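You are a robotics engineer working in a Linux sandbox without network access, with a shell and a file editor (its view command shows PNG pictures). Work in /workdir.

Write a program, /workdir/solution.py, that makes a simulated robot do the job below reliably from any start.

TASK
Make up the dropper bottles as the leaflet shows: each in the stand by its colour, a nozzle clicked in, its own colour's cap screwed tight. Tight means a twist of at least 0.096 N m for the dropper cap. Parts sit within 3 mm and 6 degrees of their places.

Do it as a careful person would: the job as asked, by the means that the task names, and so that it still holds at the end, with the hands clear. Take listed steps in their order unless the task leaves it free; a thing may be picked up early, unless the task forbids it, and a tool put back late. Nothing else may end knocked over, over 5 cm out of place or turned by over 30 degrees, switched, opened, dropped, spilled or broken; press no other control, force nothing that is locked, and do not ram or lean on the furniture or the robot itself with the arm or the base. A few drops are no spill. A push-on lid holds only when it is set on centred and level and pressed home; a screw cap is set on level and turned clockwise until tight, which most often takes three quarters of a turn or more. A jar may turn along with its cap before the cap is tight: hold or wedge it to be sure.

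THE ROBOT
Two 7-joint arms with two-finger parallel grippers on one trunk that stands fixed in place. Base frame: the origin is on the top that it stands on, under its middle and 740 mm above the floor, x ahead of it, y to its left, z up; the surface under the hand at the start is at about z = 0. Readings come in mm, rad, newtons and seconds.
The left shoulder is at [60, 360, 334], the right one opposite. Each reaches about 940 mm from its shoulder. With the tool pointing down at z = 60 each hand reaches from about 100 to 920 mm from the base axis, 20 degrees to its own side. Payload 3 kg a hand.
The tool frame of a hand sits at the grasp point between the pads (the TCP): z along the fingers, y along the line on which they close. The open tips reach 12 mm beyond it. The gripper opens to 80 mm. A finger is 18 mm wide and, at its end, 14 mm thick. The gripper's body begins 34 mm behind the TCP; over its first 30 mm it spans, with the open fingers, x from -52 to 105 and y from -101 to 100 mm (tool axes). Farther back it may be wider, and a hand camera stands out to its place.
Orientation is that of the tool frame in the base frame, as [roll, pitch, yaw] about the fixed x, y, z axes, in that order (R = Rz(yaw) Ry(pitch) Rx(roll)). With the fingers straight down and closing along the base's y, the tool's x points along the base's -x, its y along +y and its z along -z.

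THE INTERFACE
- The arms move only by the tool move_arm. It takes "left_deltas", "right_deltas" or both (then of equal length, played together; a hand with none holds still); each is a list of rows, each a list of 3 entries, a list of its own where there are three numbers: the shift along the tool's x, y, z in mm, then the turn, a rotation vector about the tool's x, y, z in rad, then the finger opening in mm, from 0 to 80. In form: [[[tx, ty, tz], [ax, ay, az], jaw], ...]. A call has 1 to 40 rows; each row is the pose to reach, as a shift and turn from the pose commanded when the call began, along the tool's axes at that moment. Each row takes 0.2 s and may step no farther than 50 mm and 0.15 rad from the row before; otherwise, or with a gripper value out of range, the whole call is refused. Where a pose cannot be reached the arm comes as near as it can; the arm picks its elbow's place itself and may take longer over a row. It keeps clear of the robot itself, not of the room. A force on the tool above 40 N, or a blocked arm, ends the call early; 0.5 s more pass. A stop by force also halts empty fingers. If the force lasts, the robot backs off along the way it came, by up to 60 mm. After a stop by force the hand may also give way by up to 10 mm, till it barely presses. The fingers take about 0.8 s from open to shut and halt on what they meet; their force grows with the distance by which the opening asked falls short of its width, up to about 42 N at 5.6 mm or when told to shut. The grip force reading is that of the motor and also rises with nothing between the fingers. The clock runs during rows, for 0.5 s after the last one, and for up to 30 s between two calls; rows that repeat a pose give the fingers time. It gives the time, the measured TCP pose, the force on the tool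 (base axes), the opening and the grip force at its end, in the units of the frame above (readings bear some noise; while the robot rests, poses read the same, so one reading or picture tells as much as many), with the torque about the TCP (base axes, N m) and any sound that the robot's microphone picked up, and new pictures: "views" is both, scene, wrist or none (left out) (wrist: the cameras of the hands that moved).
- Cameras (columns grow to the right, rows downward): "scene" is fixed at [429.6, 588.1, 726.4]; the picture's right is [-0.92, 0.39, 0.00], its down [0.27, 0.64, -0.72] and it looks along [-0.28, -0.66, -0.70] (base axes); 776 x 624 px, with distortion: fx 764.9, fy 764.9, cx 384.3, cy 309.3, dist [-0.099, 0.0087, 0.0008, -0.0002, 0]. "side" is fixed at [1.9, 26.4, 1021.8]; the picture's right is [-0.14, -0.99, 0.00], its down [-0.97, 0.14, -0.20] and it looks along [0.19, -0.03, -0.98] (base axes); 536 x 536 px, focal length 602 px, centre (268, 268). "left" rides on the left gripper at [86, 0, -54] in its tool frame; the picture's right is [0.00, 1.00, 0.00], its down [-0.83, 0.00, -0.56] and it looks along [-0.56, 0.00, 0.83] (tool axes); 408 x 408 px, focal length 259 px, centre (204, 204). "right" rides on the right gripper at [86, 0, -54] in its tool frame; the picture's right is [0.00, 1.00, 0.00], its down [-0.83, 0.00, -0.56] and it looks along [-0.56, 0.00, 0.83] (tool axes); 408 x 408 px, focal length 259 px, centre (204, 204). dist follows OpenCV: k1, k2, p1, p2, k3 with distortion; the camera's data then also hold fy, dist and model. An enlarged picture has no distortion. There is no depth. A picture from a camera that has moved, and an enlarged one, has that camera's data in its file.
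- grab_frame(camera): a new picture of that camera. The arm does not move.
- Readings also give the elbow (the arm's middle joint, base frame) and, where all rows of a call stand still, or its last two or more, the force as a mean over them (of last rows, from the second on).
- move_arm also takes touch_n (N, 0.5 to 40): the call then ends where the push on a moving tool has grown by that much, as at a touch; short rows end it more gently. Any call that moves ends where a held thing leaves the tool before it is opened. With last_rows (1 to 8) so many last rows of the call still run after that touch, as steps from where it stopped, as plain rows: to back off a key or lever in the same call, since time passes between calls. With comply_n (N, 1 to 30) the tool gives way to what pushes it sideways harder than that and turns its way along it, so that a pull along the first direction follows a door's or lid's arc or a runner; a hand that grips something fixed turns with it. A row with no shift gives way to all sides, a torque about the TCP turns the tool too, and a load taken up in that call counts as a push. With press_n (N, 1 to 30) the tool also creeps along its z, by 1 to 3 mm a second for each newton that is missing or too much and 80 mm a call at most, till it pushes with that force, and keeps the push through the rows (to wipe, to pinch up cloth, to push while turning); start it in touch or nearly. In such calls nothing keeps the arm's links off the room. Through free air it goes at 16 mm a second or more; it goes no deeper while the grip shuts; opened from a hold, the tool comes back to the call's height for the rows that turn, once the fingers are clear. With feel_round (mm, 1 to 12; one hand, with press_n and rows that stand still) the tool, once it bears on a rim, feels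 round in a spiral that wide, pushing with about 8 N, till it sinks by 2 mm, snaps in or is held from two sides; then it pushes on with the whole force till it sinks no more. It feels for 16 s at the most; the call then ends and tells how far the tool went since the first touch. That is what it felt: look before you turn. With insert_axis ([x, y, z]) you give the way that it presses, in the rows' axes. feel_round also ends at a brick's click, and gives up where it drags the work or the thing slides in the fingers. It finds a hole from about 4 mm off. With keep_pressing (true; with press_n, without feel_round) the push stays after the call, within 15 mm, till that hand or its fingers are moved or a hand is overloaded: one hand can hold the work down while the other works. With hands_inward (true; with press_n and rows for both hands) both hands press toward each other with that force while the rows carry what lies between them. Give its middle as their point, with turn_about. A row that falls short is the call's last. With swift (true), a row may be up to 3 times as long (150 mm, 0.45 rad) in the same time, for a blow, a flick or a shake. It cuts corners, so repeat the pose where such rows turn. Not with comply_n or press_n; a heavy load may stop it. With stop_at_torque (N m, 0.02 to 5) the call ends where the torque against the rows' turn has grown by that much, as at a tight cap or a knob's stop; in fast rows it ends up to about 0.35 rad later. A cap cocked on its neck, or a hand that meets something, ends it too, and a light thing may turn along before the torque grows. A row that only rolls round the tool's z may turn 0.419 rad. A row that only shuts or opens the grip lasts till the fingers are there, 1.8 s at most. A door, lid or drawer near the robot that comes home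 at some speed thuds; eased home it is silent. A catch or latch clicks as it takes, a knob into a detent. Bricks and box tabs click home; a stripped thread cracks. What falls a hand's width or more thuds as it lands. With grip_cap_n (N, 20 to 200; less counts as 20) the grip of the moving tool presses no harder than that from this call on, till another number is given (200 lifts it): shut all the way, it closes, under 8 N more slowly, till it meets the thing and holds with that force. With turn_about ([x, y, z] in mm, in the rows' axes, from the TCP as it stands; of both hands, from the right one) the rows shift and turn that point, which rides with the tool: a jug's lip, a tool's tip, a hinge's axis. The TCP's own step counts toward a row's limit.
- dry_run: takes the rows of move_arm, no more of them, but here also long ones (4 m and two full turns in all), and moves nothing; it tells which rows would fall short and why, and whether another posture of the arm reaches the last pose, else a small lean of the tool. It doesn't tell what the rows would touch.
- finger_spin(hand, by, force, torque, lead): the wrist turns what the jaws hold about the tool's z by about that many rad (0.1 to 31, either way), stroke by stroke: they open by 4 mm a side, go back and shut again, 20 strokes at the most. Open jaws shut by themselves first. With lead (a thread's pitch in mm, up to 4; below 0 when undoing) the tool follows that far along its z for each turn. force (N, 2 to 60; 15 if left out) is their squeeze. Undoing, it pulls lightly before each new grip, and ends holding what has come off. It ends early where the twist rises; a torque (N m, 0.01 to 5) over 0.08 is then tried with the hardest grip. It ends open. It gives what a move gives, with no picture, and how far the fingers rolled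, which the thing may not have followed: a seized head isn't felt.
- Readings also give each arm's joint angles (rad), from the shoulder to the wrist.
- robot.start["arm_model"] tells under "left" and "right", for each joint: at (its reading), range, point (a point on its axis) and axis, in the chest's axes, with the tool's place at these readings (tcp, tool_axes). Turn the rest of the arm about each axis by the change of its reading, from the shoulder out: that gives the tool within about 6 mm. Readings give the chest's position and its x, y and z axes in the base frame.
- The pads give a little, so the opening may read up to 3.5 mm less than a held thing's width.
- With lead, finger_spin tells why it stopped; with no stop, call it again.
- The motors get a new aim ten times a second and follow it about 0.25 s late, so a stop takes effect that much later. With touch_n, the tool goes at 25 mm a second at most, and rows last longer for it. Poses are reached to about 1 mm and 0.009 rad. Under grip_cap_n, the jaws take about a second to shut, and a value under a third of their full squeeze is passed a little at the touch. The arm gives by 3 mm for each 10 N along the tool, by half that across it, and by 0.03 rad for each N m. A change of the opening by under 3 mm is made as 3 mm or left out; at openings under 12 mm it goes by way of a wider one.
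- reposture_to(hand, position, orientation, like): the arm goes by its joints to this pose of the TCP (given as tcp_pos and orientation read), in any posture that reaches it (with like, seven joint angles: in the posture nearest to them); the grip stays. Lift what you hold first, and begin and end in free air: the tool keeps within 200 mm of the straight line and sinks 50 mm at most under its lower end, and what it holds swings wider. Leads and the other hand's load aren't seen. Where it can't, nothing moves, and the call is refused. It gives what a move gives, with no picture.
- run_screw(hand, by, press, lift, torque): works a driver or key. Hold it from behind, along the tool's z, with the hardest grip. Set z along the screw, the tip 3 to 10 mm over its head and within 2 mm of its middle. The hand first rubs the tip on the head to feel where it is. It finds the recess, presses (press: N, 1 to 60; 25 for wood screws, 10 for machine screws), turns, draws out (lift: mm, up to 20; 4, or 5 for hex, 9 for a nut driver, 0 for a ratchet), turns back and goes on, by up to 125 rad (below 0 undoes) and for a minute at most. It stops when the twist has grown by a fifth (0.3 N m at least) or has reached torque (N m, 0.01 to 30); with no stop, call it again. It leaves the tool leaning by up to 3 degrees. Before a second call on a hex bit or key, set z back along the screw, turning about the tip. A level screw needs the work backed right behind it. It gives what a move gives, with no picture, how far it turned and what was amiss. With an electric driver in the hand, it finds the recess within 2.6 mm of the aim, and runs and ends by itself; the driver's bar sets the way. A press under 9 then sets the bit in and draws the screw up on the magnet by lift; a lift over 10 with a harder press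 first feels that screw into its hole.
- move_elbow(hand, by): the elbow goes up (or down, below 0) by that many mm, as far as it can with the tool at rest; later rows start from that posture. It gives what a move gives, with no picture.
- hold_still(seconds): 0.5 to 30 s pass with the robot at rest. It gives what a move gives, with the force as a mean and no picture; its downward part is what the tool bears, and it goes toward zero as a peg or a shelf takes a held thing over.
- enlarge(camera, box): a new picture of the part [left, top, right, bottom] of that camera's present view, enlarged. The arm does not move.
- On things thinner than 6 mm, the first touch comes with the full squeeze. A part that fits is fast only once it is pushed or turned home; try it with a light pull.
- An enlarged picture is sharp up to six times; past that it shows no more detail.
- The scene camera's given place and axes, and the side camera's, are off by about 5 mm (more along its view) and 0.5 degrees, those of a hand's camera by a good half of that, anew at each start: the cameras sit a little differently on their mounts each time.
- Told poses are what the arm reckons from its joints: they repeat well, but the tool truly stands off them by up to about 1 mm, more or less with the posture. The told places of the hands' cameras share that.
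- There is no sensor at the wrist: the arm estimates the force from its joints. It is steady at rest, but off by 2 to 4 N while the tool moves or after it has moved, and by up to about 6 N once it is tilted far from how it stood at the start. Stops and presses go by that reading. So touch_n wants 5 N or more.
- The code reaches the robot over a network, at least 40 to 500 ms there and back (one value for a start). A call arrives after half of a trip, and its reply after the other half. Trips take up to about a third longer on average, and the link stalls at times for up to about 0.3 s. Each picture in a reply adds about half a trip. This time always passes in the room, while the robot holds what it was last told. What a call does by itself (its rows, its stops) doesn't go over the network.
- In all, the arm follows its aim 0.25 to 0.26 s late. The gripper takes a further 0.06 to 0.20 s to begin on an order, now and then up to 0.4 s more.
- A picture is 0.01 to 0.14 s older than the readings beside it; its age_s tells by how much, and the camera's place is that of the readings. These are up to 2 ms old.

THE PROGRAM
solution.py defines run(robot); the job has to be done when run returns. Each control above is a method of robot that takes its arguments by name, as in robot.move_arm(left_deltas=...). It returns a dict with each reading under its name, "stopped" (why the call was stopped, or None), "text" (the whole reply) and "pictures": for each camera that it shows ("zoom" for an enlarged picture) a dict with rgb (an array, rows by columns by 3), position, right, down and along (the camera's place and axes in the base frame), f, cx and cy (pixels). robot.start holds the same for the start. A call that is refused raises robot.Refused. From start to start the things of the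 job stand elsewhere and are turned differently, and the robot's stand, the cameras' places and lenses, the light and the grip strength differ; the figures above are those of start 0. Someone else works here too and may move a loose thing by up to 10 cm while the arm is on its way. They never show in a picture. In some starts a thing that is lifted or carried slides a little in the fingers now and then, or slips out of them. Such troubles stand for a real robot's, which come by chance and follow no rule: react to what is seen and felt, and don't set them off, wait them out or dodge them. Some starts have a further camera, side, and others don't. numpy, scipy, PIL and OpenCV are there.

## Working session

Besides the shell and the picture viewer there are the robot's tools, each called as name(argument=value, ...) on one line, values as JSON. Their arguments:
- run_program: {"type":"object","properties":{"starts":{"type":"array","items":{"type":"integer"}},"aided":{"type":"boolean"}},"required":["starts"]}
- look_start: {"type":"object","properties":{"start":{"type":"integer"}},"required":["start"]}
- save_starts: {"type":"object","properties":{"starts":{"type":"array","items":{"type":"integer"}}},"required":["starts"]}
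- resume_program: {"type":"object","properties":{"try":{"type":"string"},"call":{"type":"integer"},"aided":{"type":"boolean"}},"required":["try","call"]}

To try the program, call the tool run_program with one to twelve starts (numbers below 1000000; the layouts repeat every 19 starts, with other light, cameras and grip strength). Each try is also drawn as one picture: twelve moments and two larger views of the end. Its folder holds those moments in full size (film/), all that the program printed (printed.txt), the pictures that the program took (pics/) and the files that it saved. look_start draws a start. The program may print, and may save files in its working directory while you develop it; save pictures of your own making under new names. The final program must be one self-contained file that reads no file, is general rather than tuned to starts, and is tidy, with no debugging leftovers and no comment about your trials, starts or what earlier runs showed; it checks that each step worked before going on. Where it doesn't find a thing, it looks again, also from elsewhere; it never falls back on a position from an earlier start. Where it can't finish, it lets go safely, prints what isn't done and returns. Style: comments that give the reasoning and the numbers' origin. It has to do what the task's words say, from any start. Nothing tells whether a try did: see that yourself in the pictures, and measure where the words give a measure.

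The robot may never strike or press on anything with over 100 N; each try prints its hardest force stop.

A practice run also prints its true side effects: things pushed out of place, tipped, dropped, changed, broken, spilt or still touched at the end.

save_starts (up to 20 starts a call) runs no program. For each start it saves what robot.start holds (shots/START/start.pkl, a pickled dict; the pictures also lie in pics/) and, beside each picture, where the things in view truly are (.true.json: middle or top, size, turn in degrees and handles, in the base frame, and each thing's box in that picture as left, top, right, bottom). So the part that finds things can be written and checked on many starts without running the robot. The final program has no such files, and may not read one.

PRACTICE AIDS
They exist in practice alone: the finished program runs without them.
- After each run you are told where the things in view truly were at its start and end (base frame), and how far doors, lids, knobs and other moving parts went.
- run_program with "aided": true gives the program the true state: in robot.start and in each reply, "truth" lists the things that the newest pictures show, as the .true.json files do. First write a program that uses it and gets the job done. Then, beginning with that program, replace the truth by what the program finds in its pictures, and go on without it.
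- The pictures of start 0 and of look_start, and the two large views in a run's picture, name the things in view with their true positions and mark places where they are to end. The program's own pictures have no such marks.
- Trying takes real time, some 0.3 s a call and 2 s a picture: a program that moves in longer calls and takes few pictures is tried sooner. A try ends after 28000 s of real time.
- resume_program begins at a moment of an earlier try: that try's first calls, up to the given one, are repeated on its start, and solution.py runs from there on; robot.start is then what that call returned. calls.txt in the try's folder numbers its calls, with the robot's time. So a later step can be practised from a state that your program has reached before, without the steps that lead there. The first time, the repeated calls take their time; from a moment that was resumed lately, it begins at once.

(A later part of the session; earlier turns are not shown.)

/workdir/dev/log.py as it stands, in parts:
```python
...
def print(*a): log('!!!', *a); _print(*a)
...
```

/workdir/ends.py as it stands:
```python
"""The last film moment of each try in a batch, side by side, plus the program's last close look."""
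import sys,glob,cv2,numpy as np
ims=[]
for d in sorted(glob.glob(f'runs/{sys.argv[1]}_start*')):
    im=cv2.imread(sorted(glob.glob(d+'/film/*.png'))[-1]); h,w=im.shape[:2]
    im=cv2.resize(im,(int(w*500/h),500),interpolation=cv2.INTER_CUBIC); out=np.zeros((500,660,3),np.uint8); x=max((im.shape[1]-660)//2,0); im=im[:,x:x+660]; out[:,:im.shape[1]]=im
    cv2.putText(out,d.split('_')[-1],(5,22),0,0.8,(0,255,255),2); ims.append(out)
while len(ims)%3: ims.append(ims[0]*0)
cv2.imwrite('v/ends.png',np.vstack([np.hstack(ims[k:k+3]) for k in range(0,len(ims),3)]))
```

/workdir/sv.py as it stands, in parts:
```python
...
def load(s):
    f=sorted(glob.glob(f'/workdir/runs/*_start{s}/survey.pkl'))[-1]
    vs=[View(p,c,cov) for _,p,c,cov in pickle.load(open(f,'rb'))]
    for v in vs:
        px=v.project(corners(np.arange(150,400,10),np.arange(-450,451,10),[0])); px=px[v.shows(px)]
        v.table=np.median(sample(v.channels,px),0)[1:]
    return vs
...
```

View /workdir/v/c117.png

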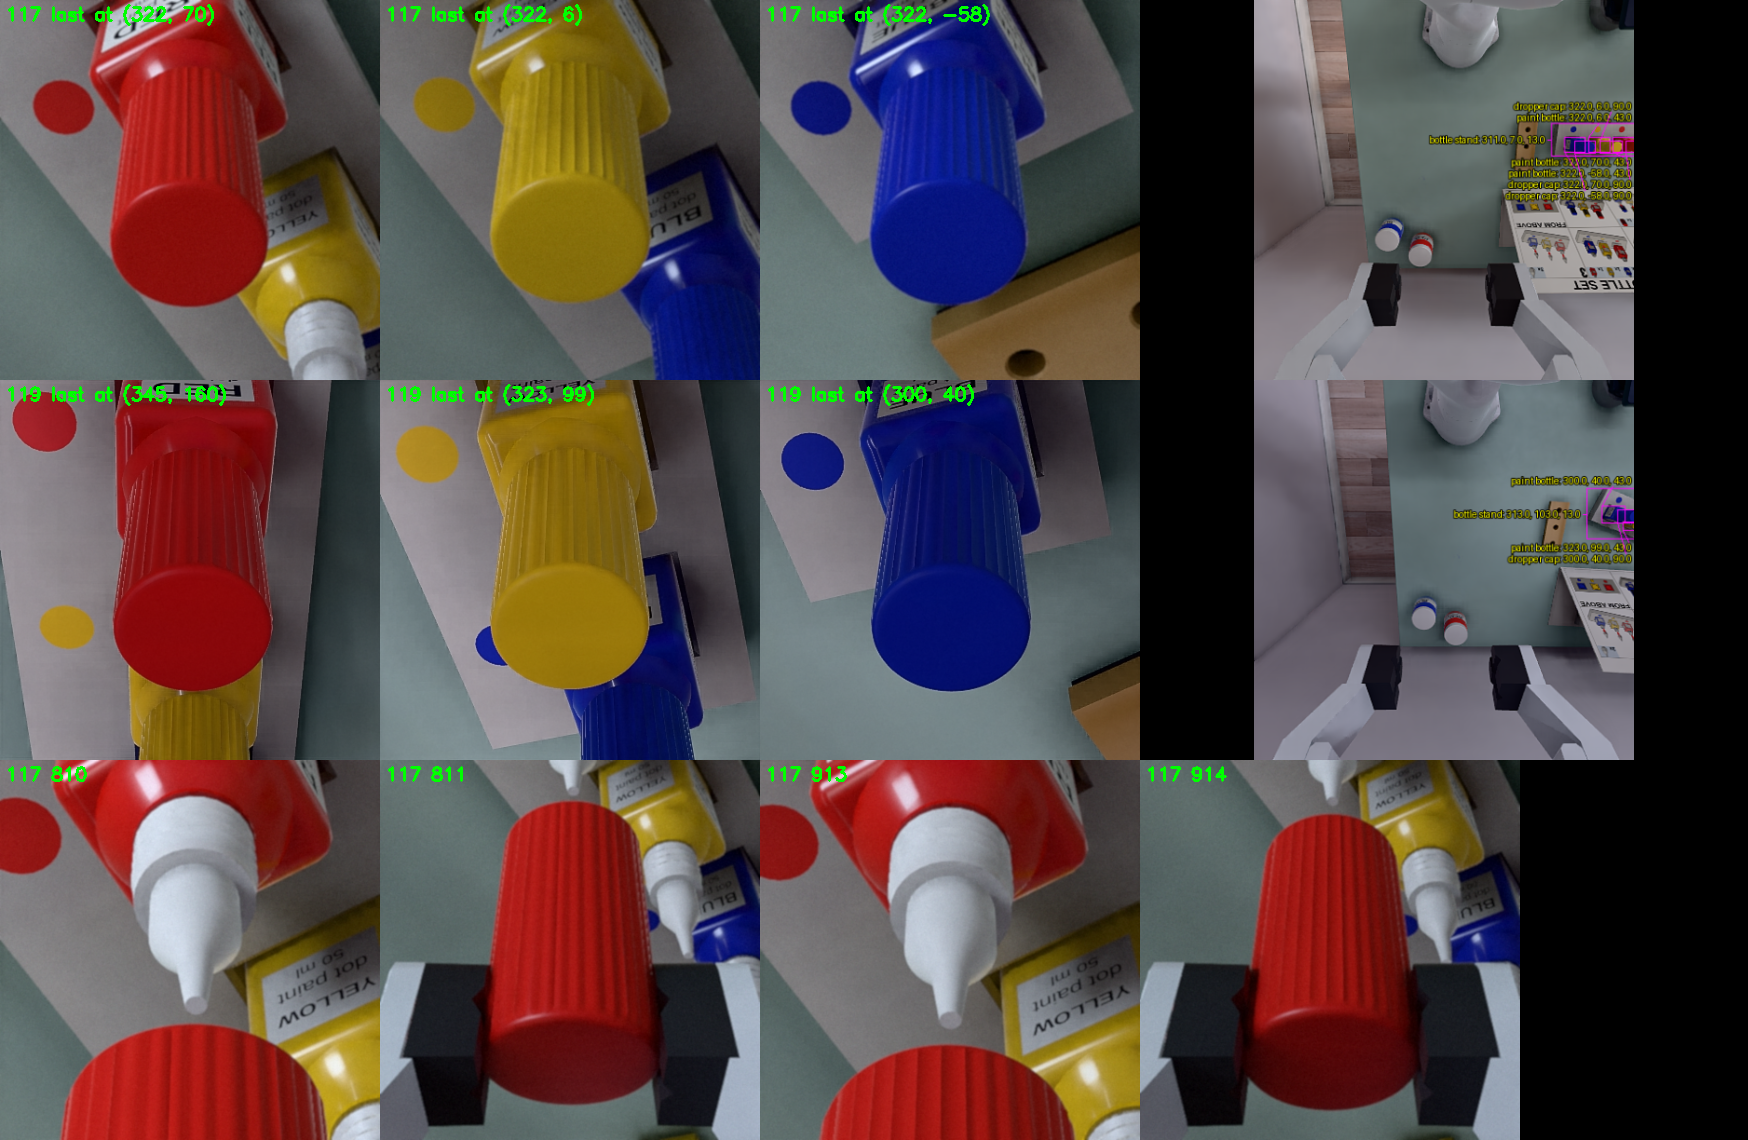

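run_program(starts=[120,122,123,125,126,132])

```text
start 120: the program ran to its end; ended at 1504 s after 1040 calls; force stops 0; side effects: none; picture: runs/072_start120/film.png
truly, at the start (base frame, mm): bottle stand middle [257.0, 11.0, 13.0], turned -154.0 degrees; paint bottle middle [90.0, 156.0, 39.0], turned -97.0 degrees; paint bottle middle [446.0, 189.0, 39.0], turned -82.0 degrees; paint bottle middle [287.0, 207.0, 39.0], turned 149.0 degrees; dropper nozzle middle [417.0, 10.0, 6.0], turned 158.0 degrees; dropper cap middle [488.0, -328.0, 13.0], turned 4.0 degrees; dropper nozzle middle [456.0, -127.0, 6.0], turned -50.0 degrees; dropper cap middle [206.0, -234.0, 13.0], turned 48.0 degrees; dropper nozzle middle [476.0, -268.0, 6.0], turned -62.0 degrees; dropper cap middle [378.0, -305.0, 13.0], turned -96.0 degrees; box lid middle [595.0, 460.0, 147.0], turned -90.0 degrees; dropper leaflet middle [609.0, 6.0, 133.0], turned -88.0 degrees; storage box middle [595.0, 460.0, 76.0], turned -90.0 degrees; nozzle holder middle [330.0, -175.0, 8.0], turned -90.0 degrees; paint pot middle [630.0, -470.0, 44.0], turned -93.0 degrees
truly, at the end (base frame, mm): bottle stand middle [258.0, 11.0, 13.0], turned -154.0 degrees; paint bottle middle [320.0, 30.0, 43.0], turned -154.0 degrees; paint bottle middle [263.0, 2.0, 43.0], turned -66.0 degrees; paint bottle middle [205.0, -25.0, 43.0], turned -154.0 degrees; dropper nozzle middle [205.0, -25.0, 92.0], turned 145.0 degrees; dropper cap middle [320.0, 30.0, 90.0], turned -125.0 degrees; dropper nozzle middle [320.0, 30.0, 92.0], turned -156.0 degrees; dropper cap middle [263.0, 2.0, 90.0], turned -53.0 degrees; dropper nozzle middle [263.0, 2.0, 92.0], turned 171.0 degrees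; dropper cap middle [205.0, -25.0, 90.0], turned -158.0 degrees
the yellow cap is no longer where it was; looking again
the blue cap cannot be taken as planned; planning anew
All three bottles are made up.

start 122: the program ran to its end; ended at 1340 s after 953 calls; force stops 0; side effects: none; picture: runs/072_start122/film.png
truly, at the start (base frame, mm): bottle stand middle [308.0, 86.0, 13.0], turned -114.0 degrees; paint bottle middle [171.0, 193.0, 39.0], turned -74.0 degrees; paint bottle middle [406.0, 269.0, 39.0], turned 73.0 degrees; paint bottle middle [272.0, 264.0, 39.0], turned -114.0 degrees; dropper nozzle middle [285.0, -229.0, 6.0], turned -44.0 degrees; dropper cap middle [547.0, -246.0, 13.0], turned 102.0 degrees; dropper nozzle middle [281.0, -77.0, 26.0], turned -86.0 degrees; dropper cap middle [180.0, -154.0, 13.0], turned -73.0 degrees; dropper nozzle middle [355.0, -53.0, 6.0], turned 23.0 degrees; dropper cap middle [391.0, -204.0, 13.0], turned -80.0 degrees; box lid middle [595.0, 560.0, 147.0], turned -90.0 degrees; paint pot middle [630.0, -370.0, 44.0], turned -93.0 degrees; dropper leaflet middle [592.0, 145.0, 133.0], turned -85.0 degrees; storage box middle [595.0, 560.0, 76.0], turned -90.0 degrees; paint pot middle [580.0, -460.0, 44.0], turned -66.0 degrees; nozzle holder middle [281.0, -77.0, 8.0], turned -86.0 degrees
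truly, at the end (base frame, mm): bottle stand middle [309.0, 88.0, 13.0], turned -114.0 degrees; paint bottle middle [345.0, 142.0, 43.0], turned 64.0 degrees; paint bottle middle [318.0, 83.0, 43.0], turned 66.0 degrees; paint bottle middle [292.0, 25.0, 43.0], turned -114.0 degrees; dropper nozzle middle [345.0, 142.0, 92.0], turned -149.0 degrees; dropper cap middle [345.0, 142.0, 90.0], turned 64.0 degrees; dropper nozzle middle [292.0, 25.0, 92.0], turned -82.0 degrees; dropper cap middle [318.0, 83.0, 90.0], turned 67.0 degrees; dropper nozzle middle [318.0, 83.0, 92.0], turned -115.0 degrees; dropper cap middle [292.0, 25.0, 90.0], turned 63.0 degrees
All three bottles are made up.

start 123: the program ran to its end; ended at 1984 s after 1181 calls; force stops 0; side effects: none; picture: runs/072_start123/film.png
truly, at the start (base frame, mm): bottle stand middle [325.0, 23.0, 13.0], turned -88.0 degrees; paint bottle middle [216.0, 211.0, 39.0], turned 15.0 degrees; paint bottle middle [436.0, 146.0, 39.0], turned -48.0 degrees; paint bottle middle [202.0, 101.0, 39.0], turned 1.0 degrees; dropper nozzle middle [188.0, -148.0, 6.0], turned -147.0 degrees; dropper cap middle [442.0, -261.0, 13.0], turned 107.0 degrees; dropper nozzle middle [344.0, -138.0, 6.0], turned 80.0 degrees; dropper cap middle [226.0, -270.0, 13.0], turned 174.0 degrees; dropper nozzle middle [423.0, -107.0, 6.0], turned -78.0 degrees; dropper cap middle [449.0, -333.0, 13.0], turned 112.0 degrees; dropper leaflet middle [589.0, 43.0, 133.0], turned -89.0 degrees; nozzle holder middle [340.0, -181.0, 8.0], turned -90.0 degrees; paint pot middle [630.0, -470.0, 44.0], turned -93.0 degrees; box lid middle [595.0, 460.0, 147.0], turned -90.0 degrees; storage box middle [595.0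, 460.0, 76.0], turned -90.0 degrees; paint pot middle [580.0, -560.0, 44.0], turned -66.0 degrees
truly, at the end (base frame, mm): bottle stand middle [326.0, 25.0, 13.0], turned -88.0 degrees; paint bottle middle [334.0, 89.0, 43.0], turned 0.0 degrees; paint bottle middle [336.0, 26.0, 43.0], turned 1.0 degrees; paint bottle middle [339.0, -39.0, 43.0], turned 1.0 degrees; dropper nozzle middle [334.0, 89.0, 92.0], turned -179.0 degrees; dropper cap middle [334.0, 89.0, 90.0], turned 59.0 degrees; dropper nozzle middle [339.0, -39.0, 92.0], turned -124.0 degrees; dropper cap middle [336.0, 26.0, 90.0], turned 47.0 degrees; dropper nozzle middle [336.0, 26.0, 92.0], turned 154.0 degrees; dropper cap middle [339.0, -39.0, 90.0], turned 45.0 degrees
the yellow cap cannot be taken as planned; planning anew
the yellow cap does not stand free between the fingers; looking again
the right arm fell short by 8 mm and 0.17 rad; looking again
All three bottles are made up.

start 125: the program ran to its end; ended at 1352 s after 1107 calls; force stops 0; side effects: none; picture: runs/072_start125/film.png
truly, at the start (base frame, mm): bottle stand middle [257.0, -13.0, 13.0], turned 15.0 degrees; paint bottle middle [185.0, 174.0, 39.0], turned 67.0 degrees; paint bottle middle [416.0, 87.0, 39.0], turned 156.0 degrees; paint bottle middle [255.0, 145.0, 39.0], turned -48.0 degrees; dropper nozzle middle [227.0, -269.0, 6.0], turned 69.0 degrees; dropper cap middle [528.0, -290.0, 13.0], turned 120.0 degrees; dropper nozzle middle [391.0, -309.0, 6.0], turned -124.0 degrees; dropper cap middle [174.0, -201.0, 13.0], turned -47.0 degrees; dropper nozzle middle [421.0, -79.0, 6.0], turned 81.0 degrees; dropper cap middle [398.0, -357.0, 13.0], turned -22.0 degrees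; dropper leaflet middle [604.0, -15.0, 133.0], turned -93.0 degrees; paint pot middle [630.0, -520.0, 44.0], turned -93.0 degrees; paint pot middle [580.0, -610.0, 44.0], turned -66.0 degrees; nozzle holder middle [330.0, -225.0, 8.0], turned -90.0 degrees
truly, at the end (base frame, mm): bottle stand middle [258.0, -13.0, 13.0], turned 15.0 degrees; paint bottle middle [194.0, -21.0, 43.0], turned 104.0 degrees; paint bottle middle [256.0, -4.0, 43.0], turned -165.0 degrees; paint bottle middle [317.0, 13.0, 43.0], turned 13.0 degrees; dropper nozzle middle [317.0, 13.0, 92.0], turned 58.0 degrees; dropper cap middle [194.0, -21.0, 90.0], turned -151.0 degrees; dropper nozzle middle [256.0, -4.0, 92.0], turned 180.0 degrees; dropper cap middle [256.0, -4.0, 90.0], turned 74.0 degrees; dropper nozzle middle [193.0, -21.0, 92.0], turned 135.0 degrees; dropper cap middle [317.0, 13.0, 90.0], turned -113.0 degrees
the nozzle slipped out of the left hand; looking again
All three bottles are made up.

start 126: the program ran to its end; ended at 1349 s after 1036 calls; force stops 0; side effects: none; picture: runs/072_start126/film.png
truly, at the start (base frame, mm): bottle stand middle [257.0, 141.0, 13.0], turned -175.0 degrees; paint bottle middle [359.0, 272.0, 39.0], turned 120.0 degrees; paint bottle middle [411.0, 148.0, 39.0], turned -79.0 degrees; paint bottle middle [267.0, 267.0, 39.0], turned -159.0 degrees; dropper nozzle middle [106.0, 35.0, 6.0], turned -163.0 degrees; dropper cap middle [415.0, -178.0, 13.0], turned 22.0 degrees; dropper nozzle middle [302.0, 30.0, 26.0], turned -88.0 degrees; dropper cap middle [201.0, -87.0, 13.0], turned -15.0 degrees; dropper nozzle middle [469.0, -21.0, 6.0], turned -3.0 degrees; dropper cap middle [320.0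, -99.0, 13.0], turned -96.0 degrees; box lid middle [595.0, 560.0, 147.0], turned -90.0 degrees; storage box middle [595.0, 560.0, 76.0], turned -90.0 degrees; dropper leaflet middle [610.0, 79.0, 133.0], turned -90.0 degrees; nozzle holder middle [302.0, 30.0, 8.0], turned -88.0 degrees; paint pot middle [630.0, -370.0, 44.0], turned -93.0 degrees; paint pot middle [580.0, -460.0, 44.0], turned -66.0 degrees
truly, at the end (base frame, mm): bottle stand middle [257.0, 143.0, 13.0], turned -175.0 degrees; paint bottle middle [322.0, 139.0, 43.0], turned 94.0 degrees; paint bottle middle [259.0, 133.0, 43.0], turned -85.0 degrees; paint bottle middle [194.0, 129.0, 43.0], turned -178.0 degrees; dropper nozzle middle [258.0, 133.0, 92.0], turned -148.0 degrees; dropper cap middle [322.0, 139.0, 90.0], turned 64.0 degrees; dropper nozzle middle [194.0, 129.0, 92.0], turned -70.0 degrees; dropper cap middle [259.0, 133.0, 90.0], turned 63.0 degrees; dropper nozzle middle [322.0, 139.0, 92.0], turned -177.0 degrees; dropper cap middle [194.0, 129.0, 90.0], turned 65.0 degrees
the blue cap is no longer where it was; looking again
All three bottles are made up.

start 132: the program ran to its end; ended at 1322 s after 1008 calls; force stops 0; side effects: none; picture: runs/072_start132/film.png
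truly, at the start (base frame, mm): bottle stand middle [265.0, -68.0, 13.0], turned -6.0 degrees; paint bottle middle [247.0, 227.0, 39.0], turned 86.0 degrees; paint bottle middle [364.0, 83.0, 39.0], turned 97.0 degrees; paint bottle middle [301.0, 47.0, 39.0], turned 131.0 degrees; dropper nozzle middle [263.0, -170.0, 6.0], turned -78.0 degrees; dropper cap middle [430.0, -331.0, 13.0], turned -121.0 degrees; dropper nozzle middle [342.0, -179.0, 6.0], turned 1.0 degrees; dropper cap middle [180.0, -171.0, 13.0], turned -164.0 degrees; dropper nozzle middle [404.0, -34.0, 6.0], turned 146.0 degrees; dropper cap middle [353.0, -327.0, 13.0], turned -44.0 degrees; paint pot middle [630.0, -520.0, 44.0], turned -93.0 degrees; dropper leaflet middle [606.0, -122.0, 133.0], turned -87.0 degrees; paint pot middle [580.0, -610.0, 44.0], turned -66.0 degrees; box lid middle [595.0, 410.0, 147.0], turned -90.0 degrees; nozzle holder middle [330.0, -225.0, 8.0], turned -90.0 degrees; storage box middle [595.0, 410.0, 76.0], turned -90.0 degrees
truly, at the end (base frame, mm): bottle stand middle [266.0, -68.0, 13.0], turned -6.0 degrees; paint bottle middle [203.0, -51.0, 43.0], turned -6.0 degrees; paint bottle middle [267.0, -58.0, 43.0], turned 84.0 degrees; paint bottle middle [330.0, -65.0, 43.0], turned 172.0 degrees; dropper nozzle middle [203.0, -51.0, 92.0], turned 173.0 degrees; dropper cap middle [203.0, -51.0, 90.0], turned -156.0 degrees; dropper nozzle middle [267.0, -58.0, 92.0], turned 174.0 degrees; dropper cap middle [267.0, -58.0, 90.0], turned 68.0 degrees; dropper nozzle middle [330.0, -65.0, 92.0], turned -159.0 degrees; dropper cap middle [330.0, -65.0, 90.0], turned 50.0 degrees
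All three bottles are made up.
```

```bash
cd /workdir && python ends.py 072 && python - <<'EOF'
import cv2, numpy as np, glob, os, json
L=[l.split() for l in open('runs/072_start123/calls.txt')]
short={'move_arm':'m','reposture_to':'R','hold_still':'h','enlarge':'e','grab_frame':'g','dry_run':'d'}
s=''.join(short.get(l[3],'?') for l in L)
for i in range(600,len(s),100): print('%4d %7s'%(i+1,L[i][1]), s[i:i+100])
def tool(f):
    c=json.load(open(f)); r,d,a=(np.array(c[k]) for k in ('right','down','along'))
    s,k=0.5624,0.8269
    x=-k*d-s*a; z=-s*d+k*a
    return np.array(c['position'])-86*x+54*z, z, x
num=lambda f:int(os.path.basename(f).split('_')[0])
fs=sorted(glob.glob('runs/072_start123/pics/*_zoom.json'),key=num)
tiles=[]
for f in fs:
    p,z,x=tool(f)
    if num(f)>650 and np.linalg.norm(p[:2]-(336,26))<15 and p[2]<180:
        print(num(f),p.round(1),z.round(3),round(np.degrees(np.arctan2(x[1],x[0]))))
        im=cv2.resize(cv2.imread(f.replace('.json','.png')),(300,300)); cv2.putText(im,str(num(f)),(5,20),0,0.6,(0,255,0),2); tiles.append(im)
while len(tiles)%6: tiles.append(tiles[0]*0)
cv2.imwrite('v/c123.png',np.vstack([np.hstack(tiles[i:i+6]) for i in range(0,len(tiles),6)]))
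EOF
grep -n -A16 "def look_at_cap" solution.py; grep -n -A16 "^def free_roll" solution.py
```

```text
 601   949.9 mhmhmmhmhRRRmhRmhemhemhemhmhmhmhmmRRRRheemhmhmhmmhmmhmhemmhmhmmmmmmhemmhmhmhmhmmhmmmmmhemmhmhmhmhmmm
 701  1127.1 mhmmmmhemmhmhmhmhmmmmmhemheRRRmhmhemhemhemhmhmhmhmmhmhmhmhmhRRRmhRmhemhemhemhmhmhmhmmhmhmhmhmhmhmmRR
 801  1304.9 RRheemhmhmhmmhmhmmhmhemmhmhmhmhmmmmhemmhmhmmmmmhemmhmhmmhmmmmhemmhmhmhmmmmmmmhemheRRRRmmhmhemRRRRmmh
 901  1511.0 mhemhemhemhmhmhmhRmhmmhmheRmhmhemhemhemhmhmhmhmhmmhmhRRRmhRmhemhemhemhmhmhmhmhmhmmRRRRheemhmmhmmhmhe
1001  1679.8 mmhmhmmmmhemmhmhmhmhmmhmmmmmhemmmmhemmmmhemmmmhemmmmhemmmmhemmmmhemRRRRmhgeeeeeeeeeRmhgeeeeeeeeeRRmh
1101  1853.0 geeeeeeeeeRmhgeeeeeeeeeRmhRhemhmhmhmhmhemmhmhmmmhmmmmmhemmhmhmhmmmmhemheR
1062 [334.6  24.7 170.4] [-0.003 -0.003 -1.   ] 62
1063 [334.6  24.7 170.4] [-0.003 -0.003 -1.   ] 62
1074 [336.4  24.4 117.9] [-0.006 -0.003 -1.   ] 62
1085 [335.2  23.7 114.2] [-0.002  0.008 -1.   ] 127
1105 [333.9  24.5 111.4] [-0.001  0.002 -1.   ] 129
1111 [334.1  24.9 111.4] [ 0.003  0.001 -1.   ] 129
1117 [333.7  24.5 110.9] [ 0.004 -0.001 -1.   ] 129
1123 [333.9  24.6 110.9] [ 0.004 -0.    -1.   ] 129
1129 [333.8  24.9 111.4] [ 0.004 -0.001 -1.   ] 129
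1135 [333.7  24.8 111.1] [ 0.005 -0.001 -1.   ] 129
1142 [333.5  24.7 111. ] [ 0.005 -0.002 -1.   ] 129
1205 [336.8  26.1 170.5] [ 0.002 -0.002 -1.   ] 62
1217 [337.4  26.1 112.9] [-0.004  0.    -1.   ] 62
1233 [337.2  25.9 109.4] [ 0.003  0.006 -1.   ] 129
1246 [338.3  26.5 109.3] [ 0.009  0.003 -1.   ] 29
1249 [336.5  25.5 170.4] [ 0.005 -0.005 -1.   ] 62
1749:    def look_at_cap(self, arm, colour):
1750-        """The pose of the cap between the open fingers; None unless it stands upright and clear of both pads."""
1751-        upright, gap = arm.tool @ inverse(top_hold('cap')), arm.opening / 2 - CAP_RADIUS
1752-        view = arm.look(upright[:3, 3], CAP.radius + 14)
1753-        blocks = blocks_of(self.table.things(colour)) + finger_blocks(arm.tool, arm.opening)
1754-        best = 0, None
1755-        for z, y in itertools.product((0, -4, 4), (0, -gap, gap)):      # it may hang on a pad and tip the bottle
1756-            start = upright @ shift(0, y, z) @ turn(-X * y / 100)
1757-            place, match = fit([view], CAP, start, (3, 3, 3, 0.02, 0.02, 0), 3, blocks)
1758-            best = max(best, (match, place), key=first)
1759-            if best[0] > 0.7 and y == gap:
1760-                break
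1761-        match, place = best
1762-        x, y, _ = carry(inverse(arm.tool) @ place, (0, 0, TOP_GRASP['cap'][0]))
1763-        return place if match > 0.5 and abs(y) < gap - 1.8 and abs(x) < 5 else None
1764-
1765-    # ------------------------------------------------------------ choosing what to do
1415:def free_roll(arm, blocks):
1416-    """How far the open hand can roll back and forth about its z, within the last joint's range and clear of things."""
1417-    spans = []
1418-    for sign, spare in zip((-1, 1), arm.chain.roll_left(arm.joints)):
1419-        angles = np.arange(0, max(spare - 0.3, 0.01), 0.1)
1420-        fingers, hand = hand_room([arm.tool @ turn(Z * sign * angle) for angle in angles], [44] * len(angles), blocks)
1421-        spans.append(angles[max(np.cumprod((fingers > 1.5) & (hand > 6)).sum() - 1, 0)])
1422-    return spans
1423-
1424-
1425-def meeting(giver, taker, near, blocks):
1426-    """Where to hand the giver's load over: both postures and the taker's hold.
1427-
1428-    The hands lean toward each other by the same angle. Low is best, since a part that slips then does not roll far.
1429-    """
1430-    part, hold = giver.load
1431-    behind = -hold[:3, 2]
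```

View /workdir/v/ends.png

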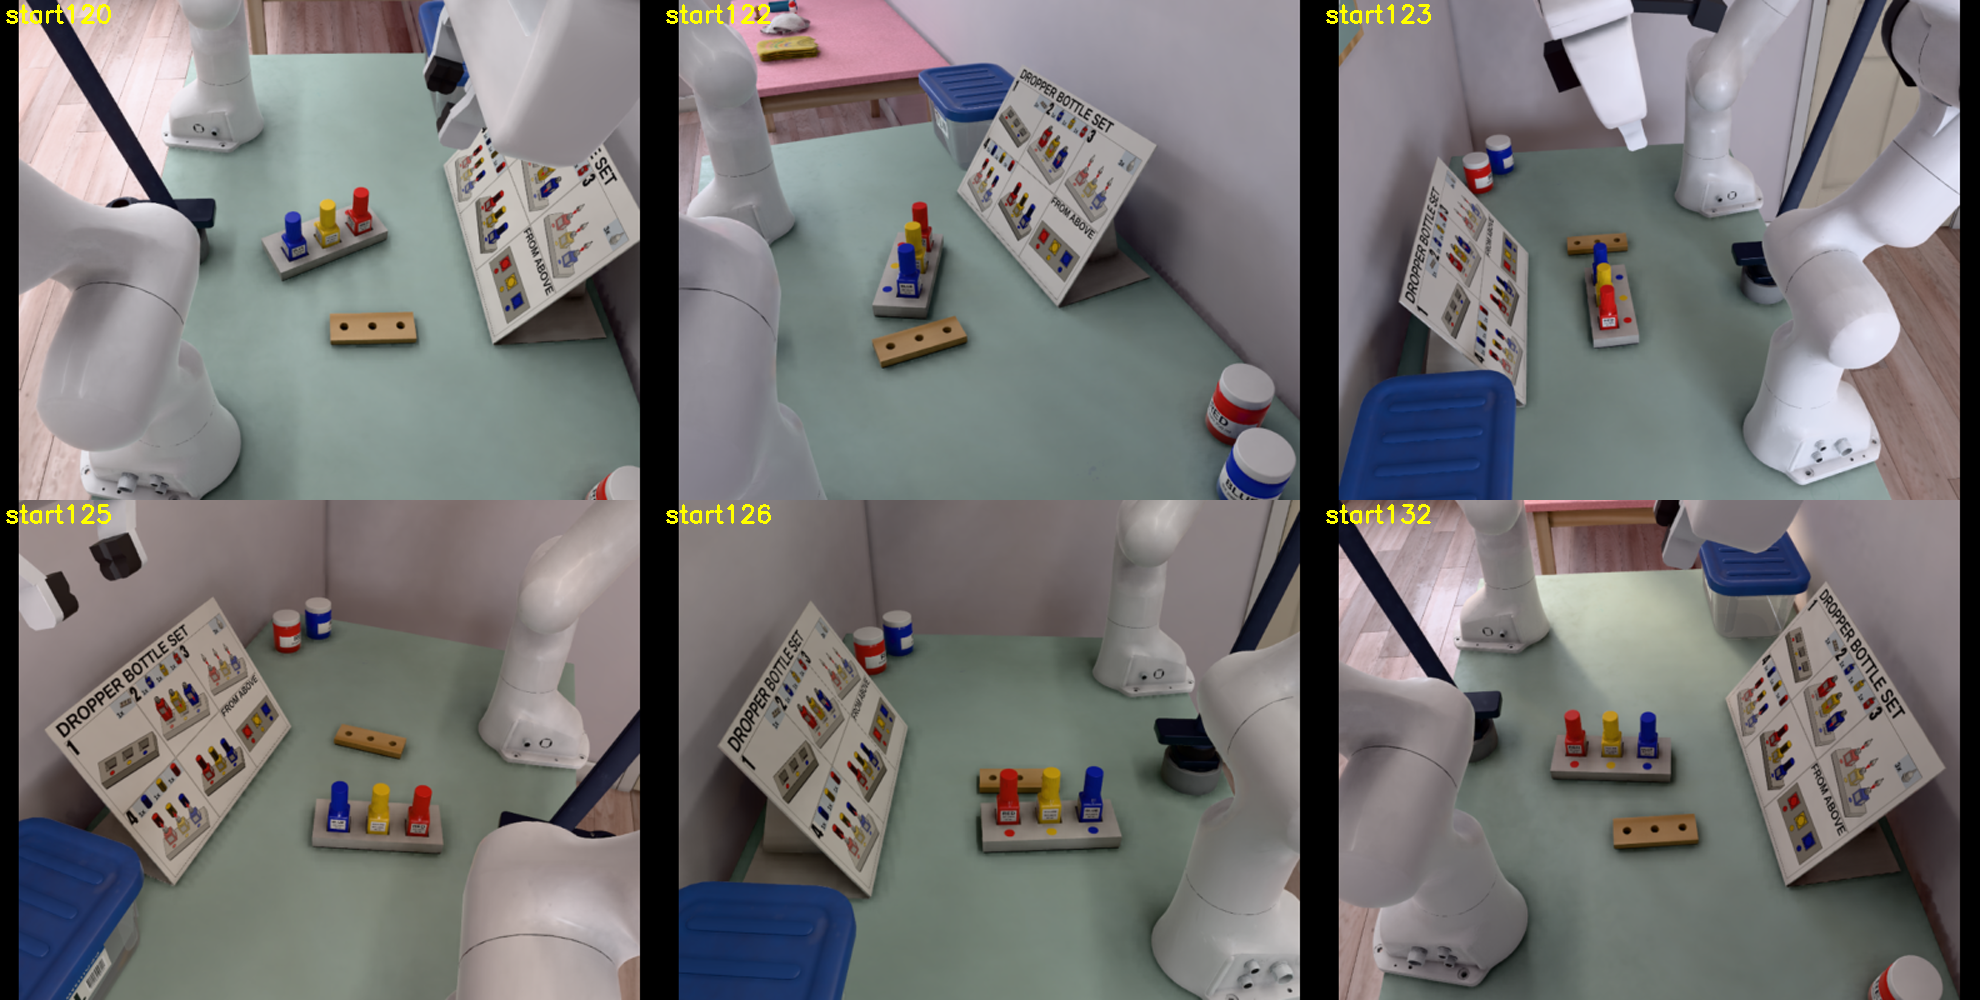

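View /workdir/v/c123.png

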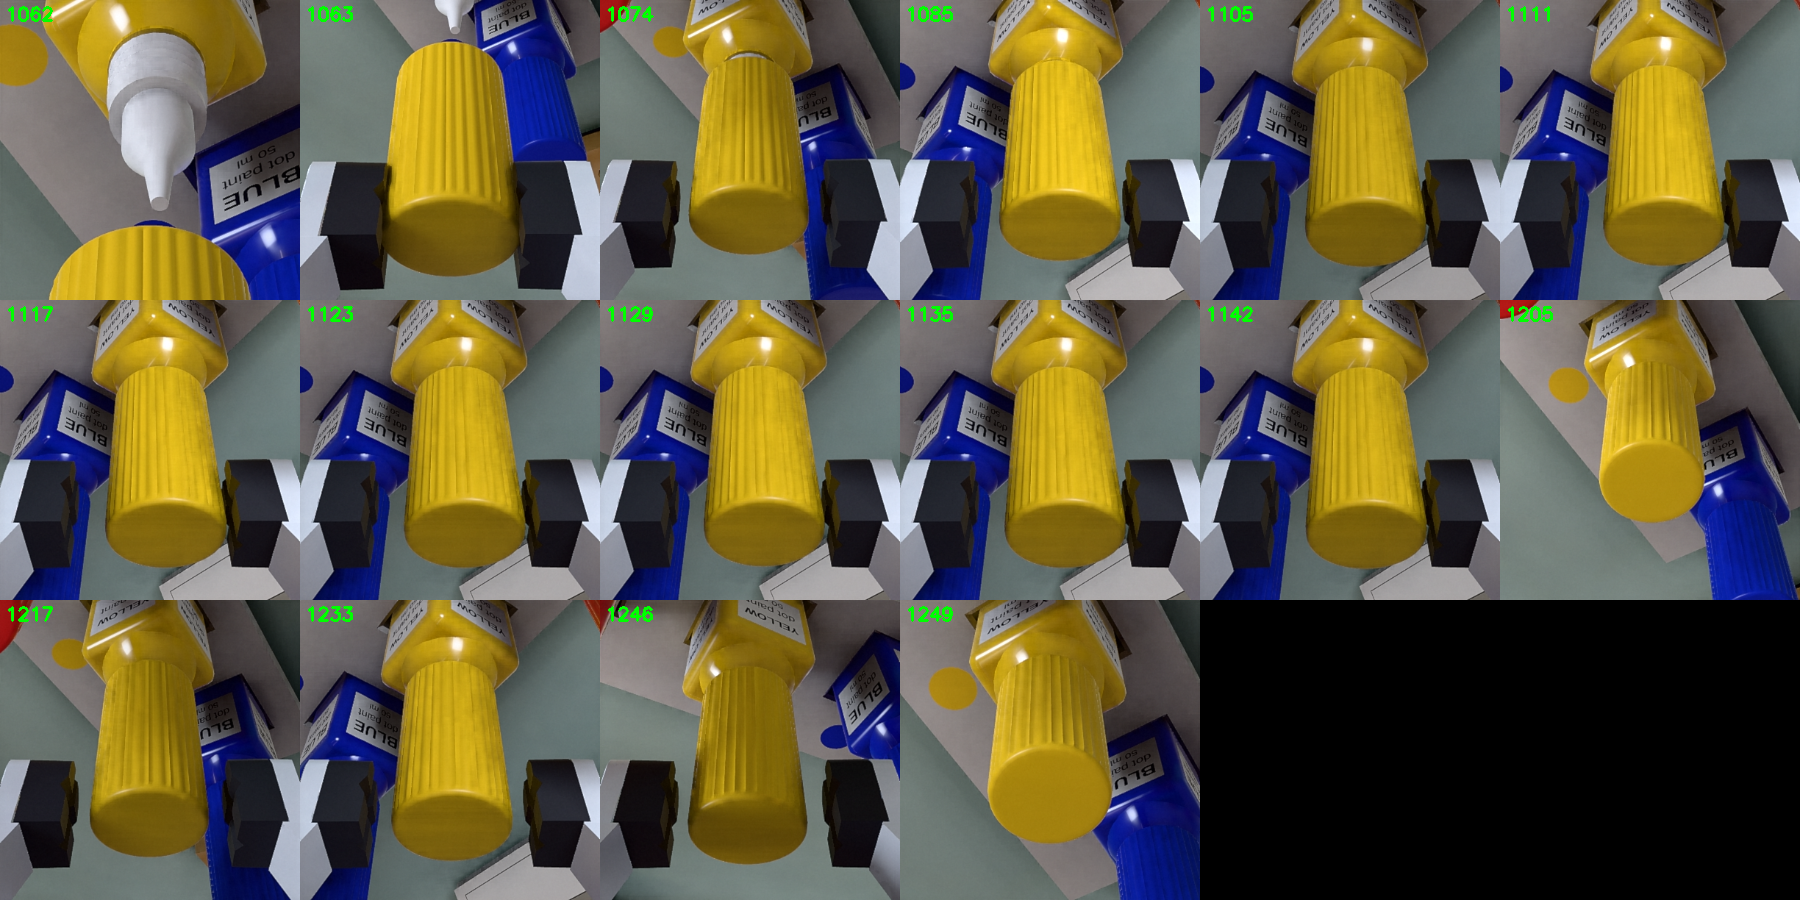

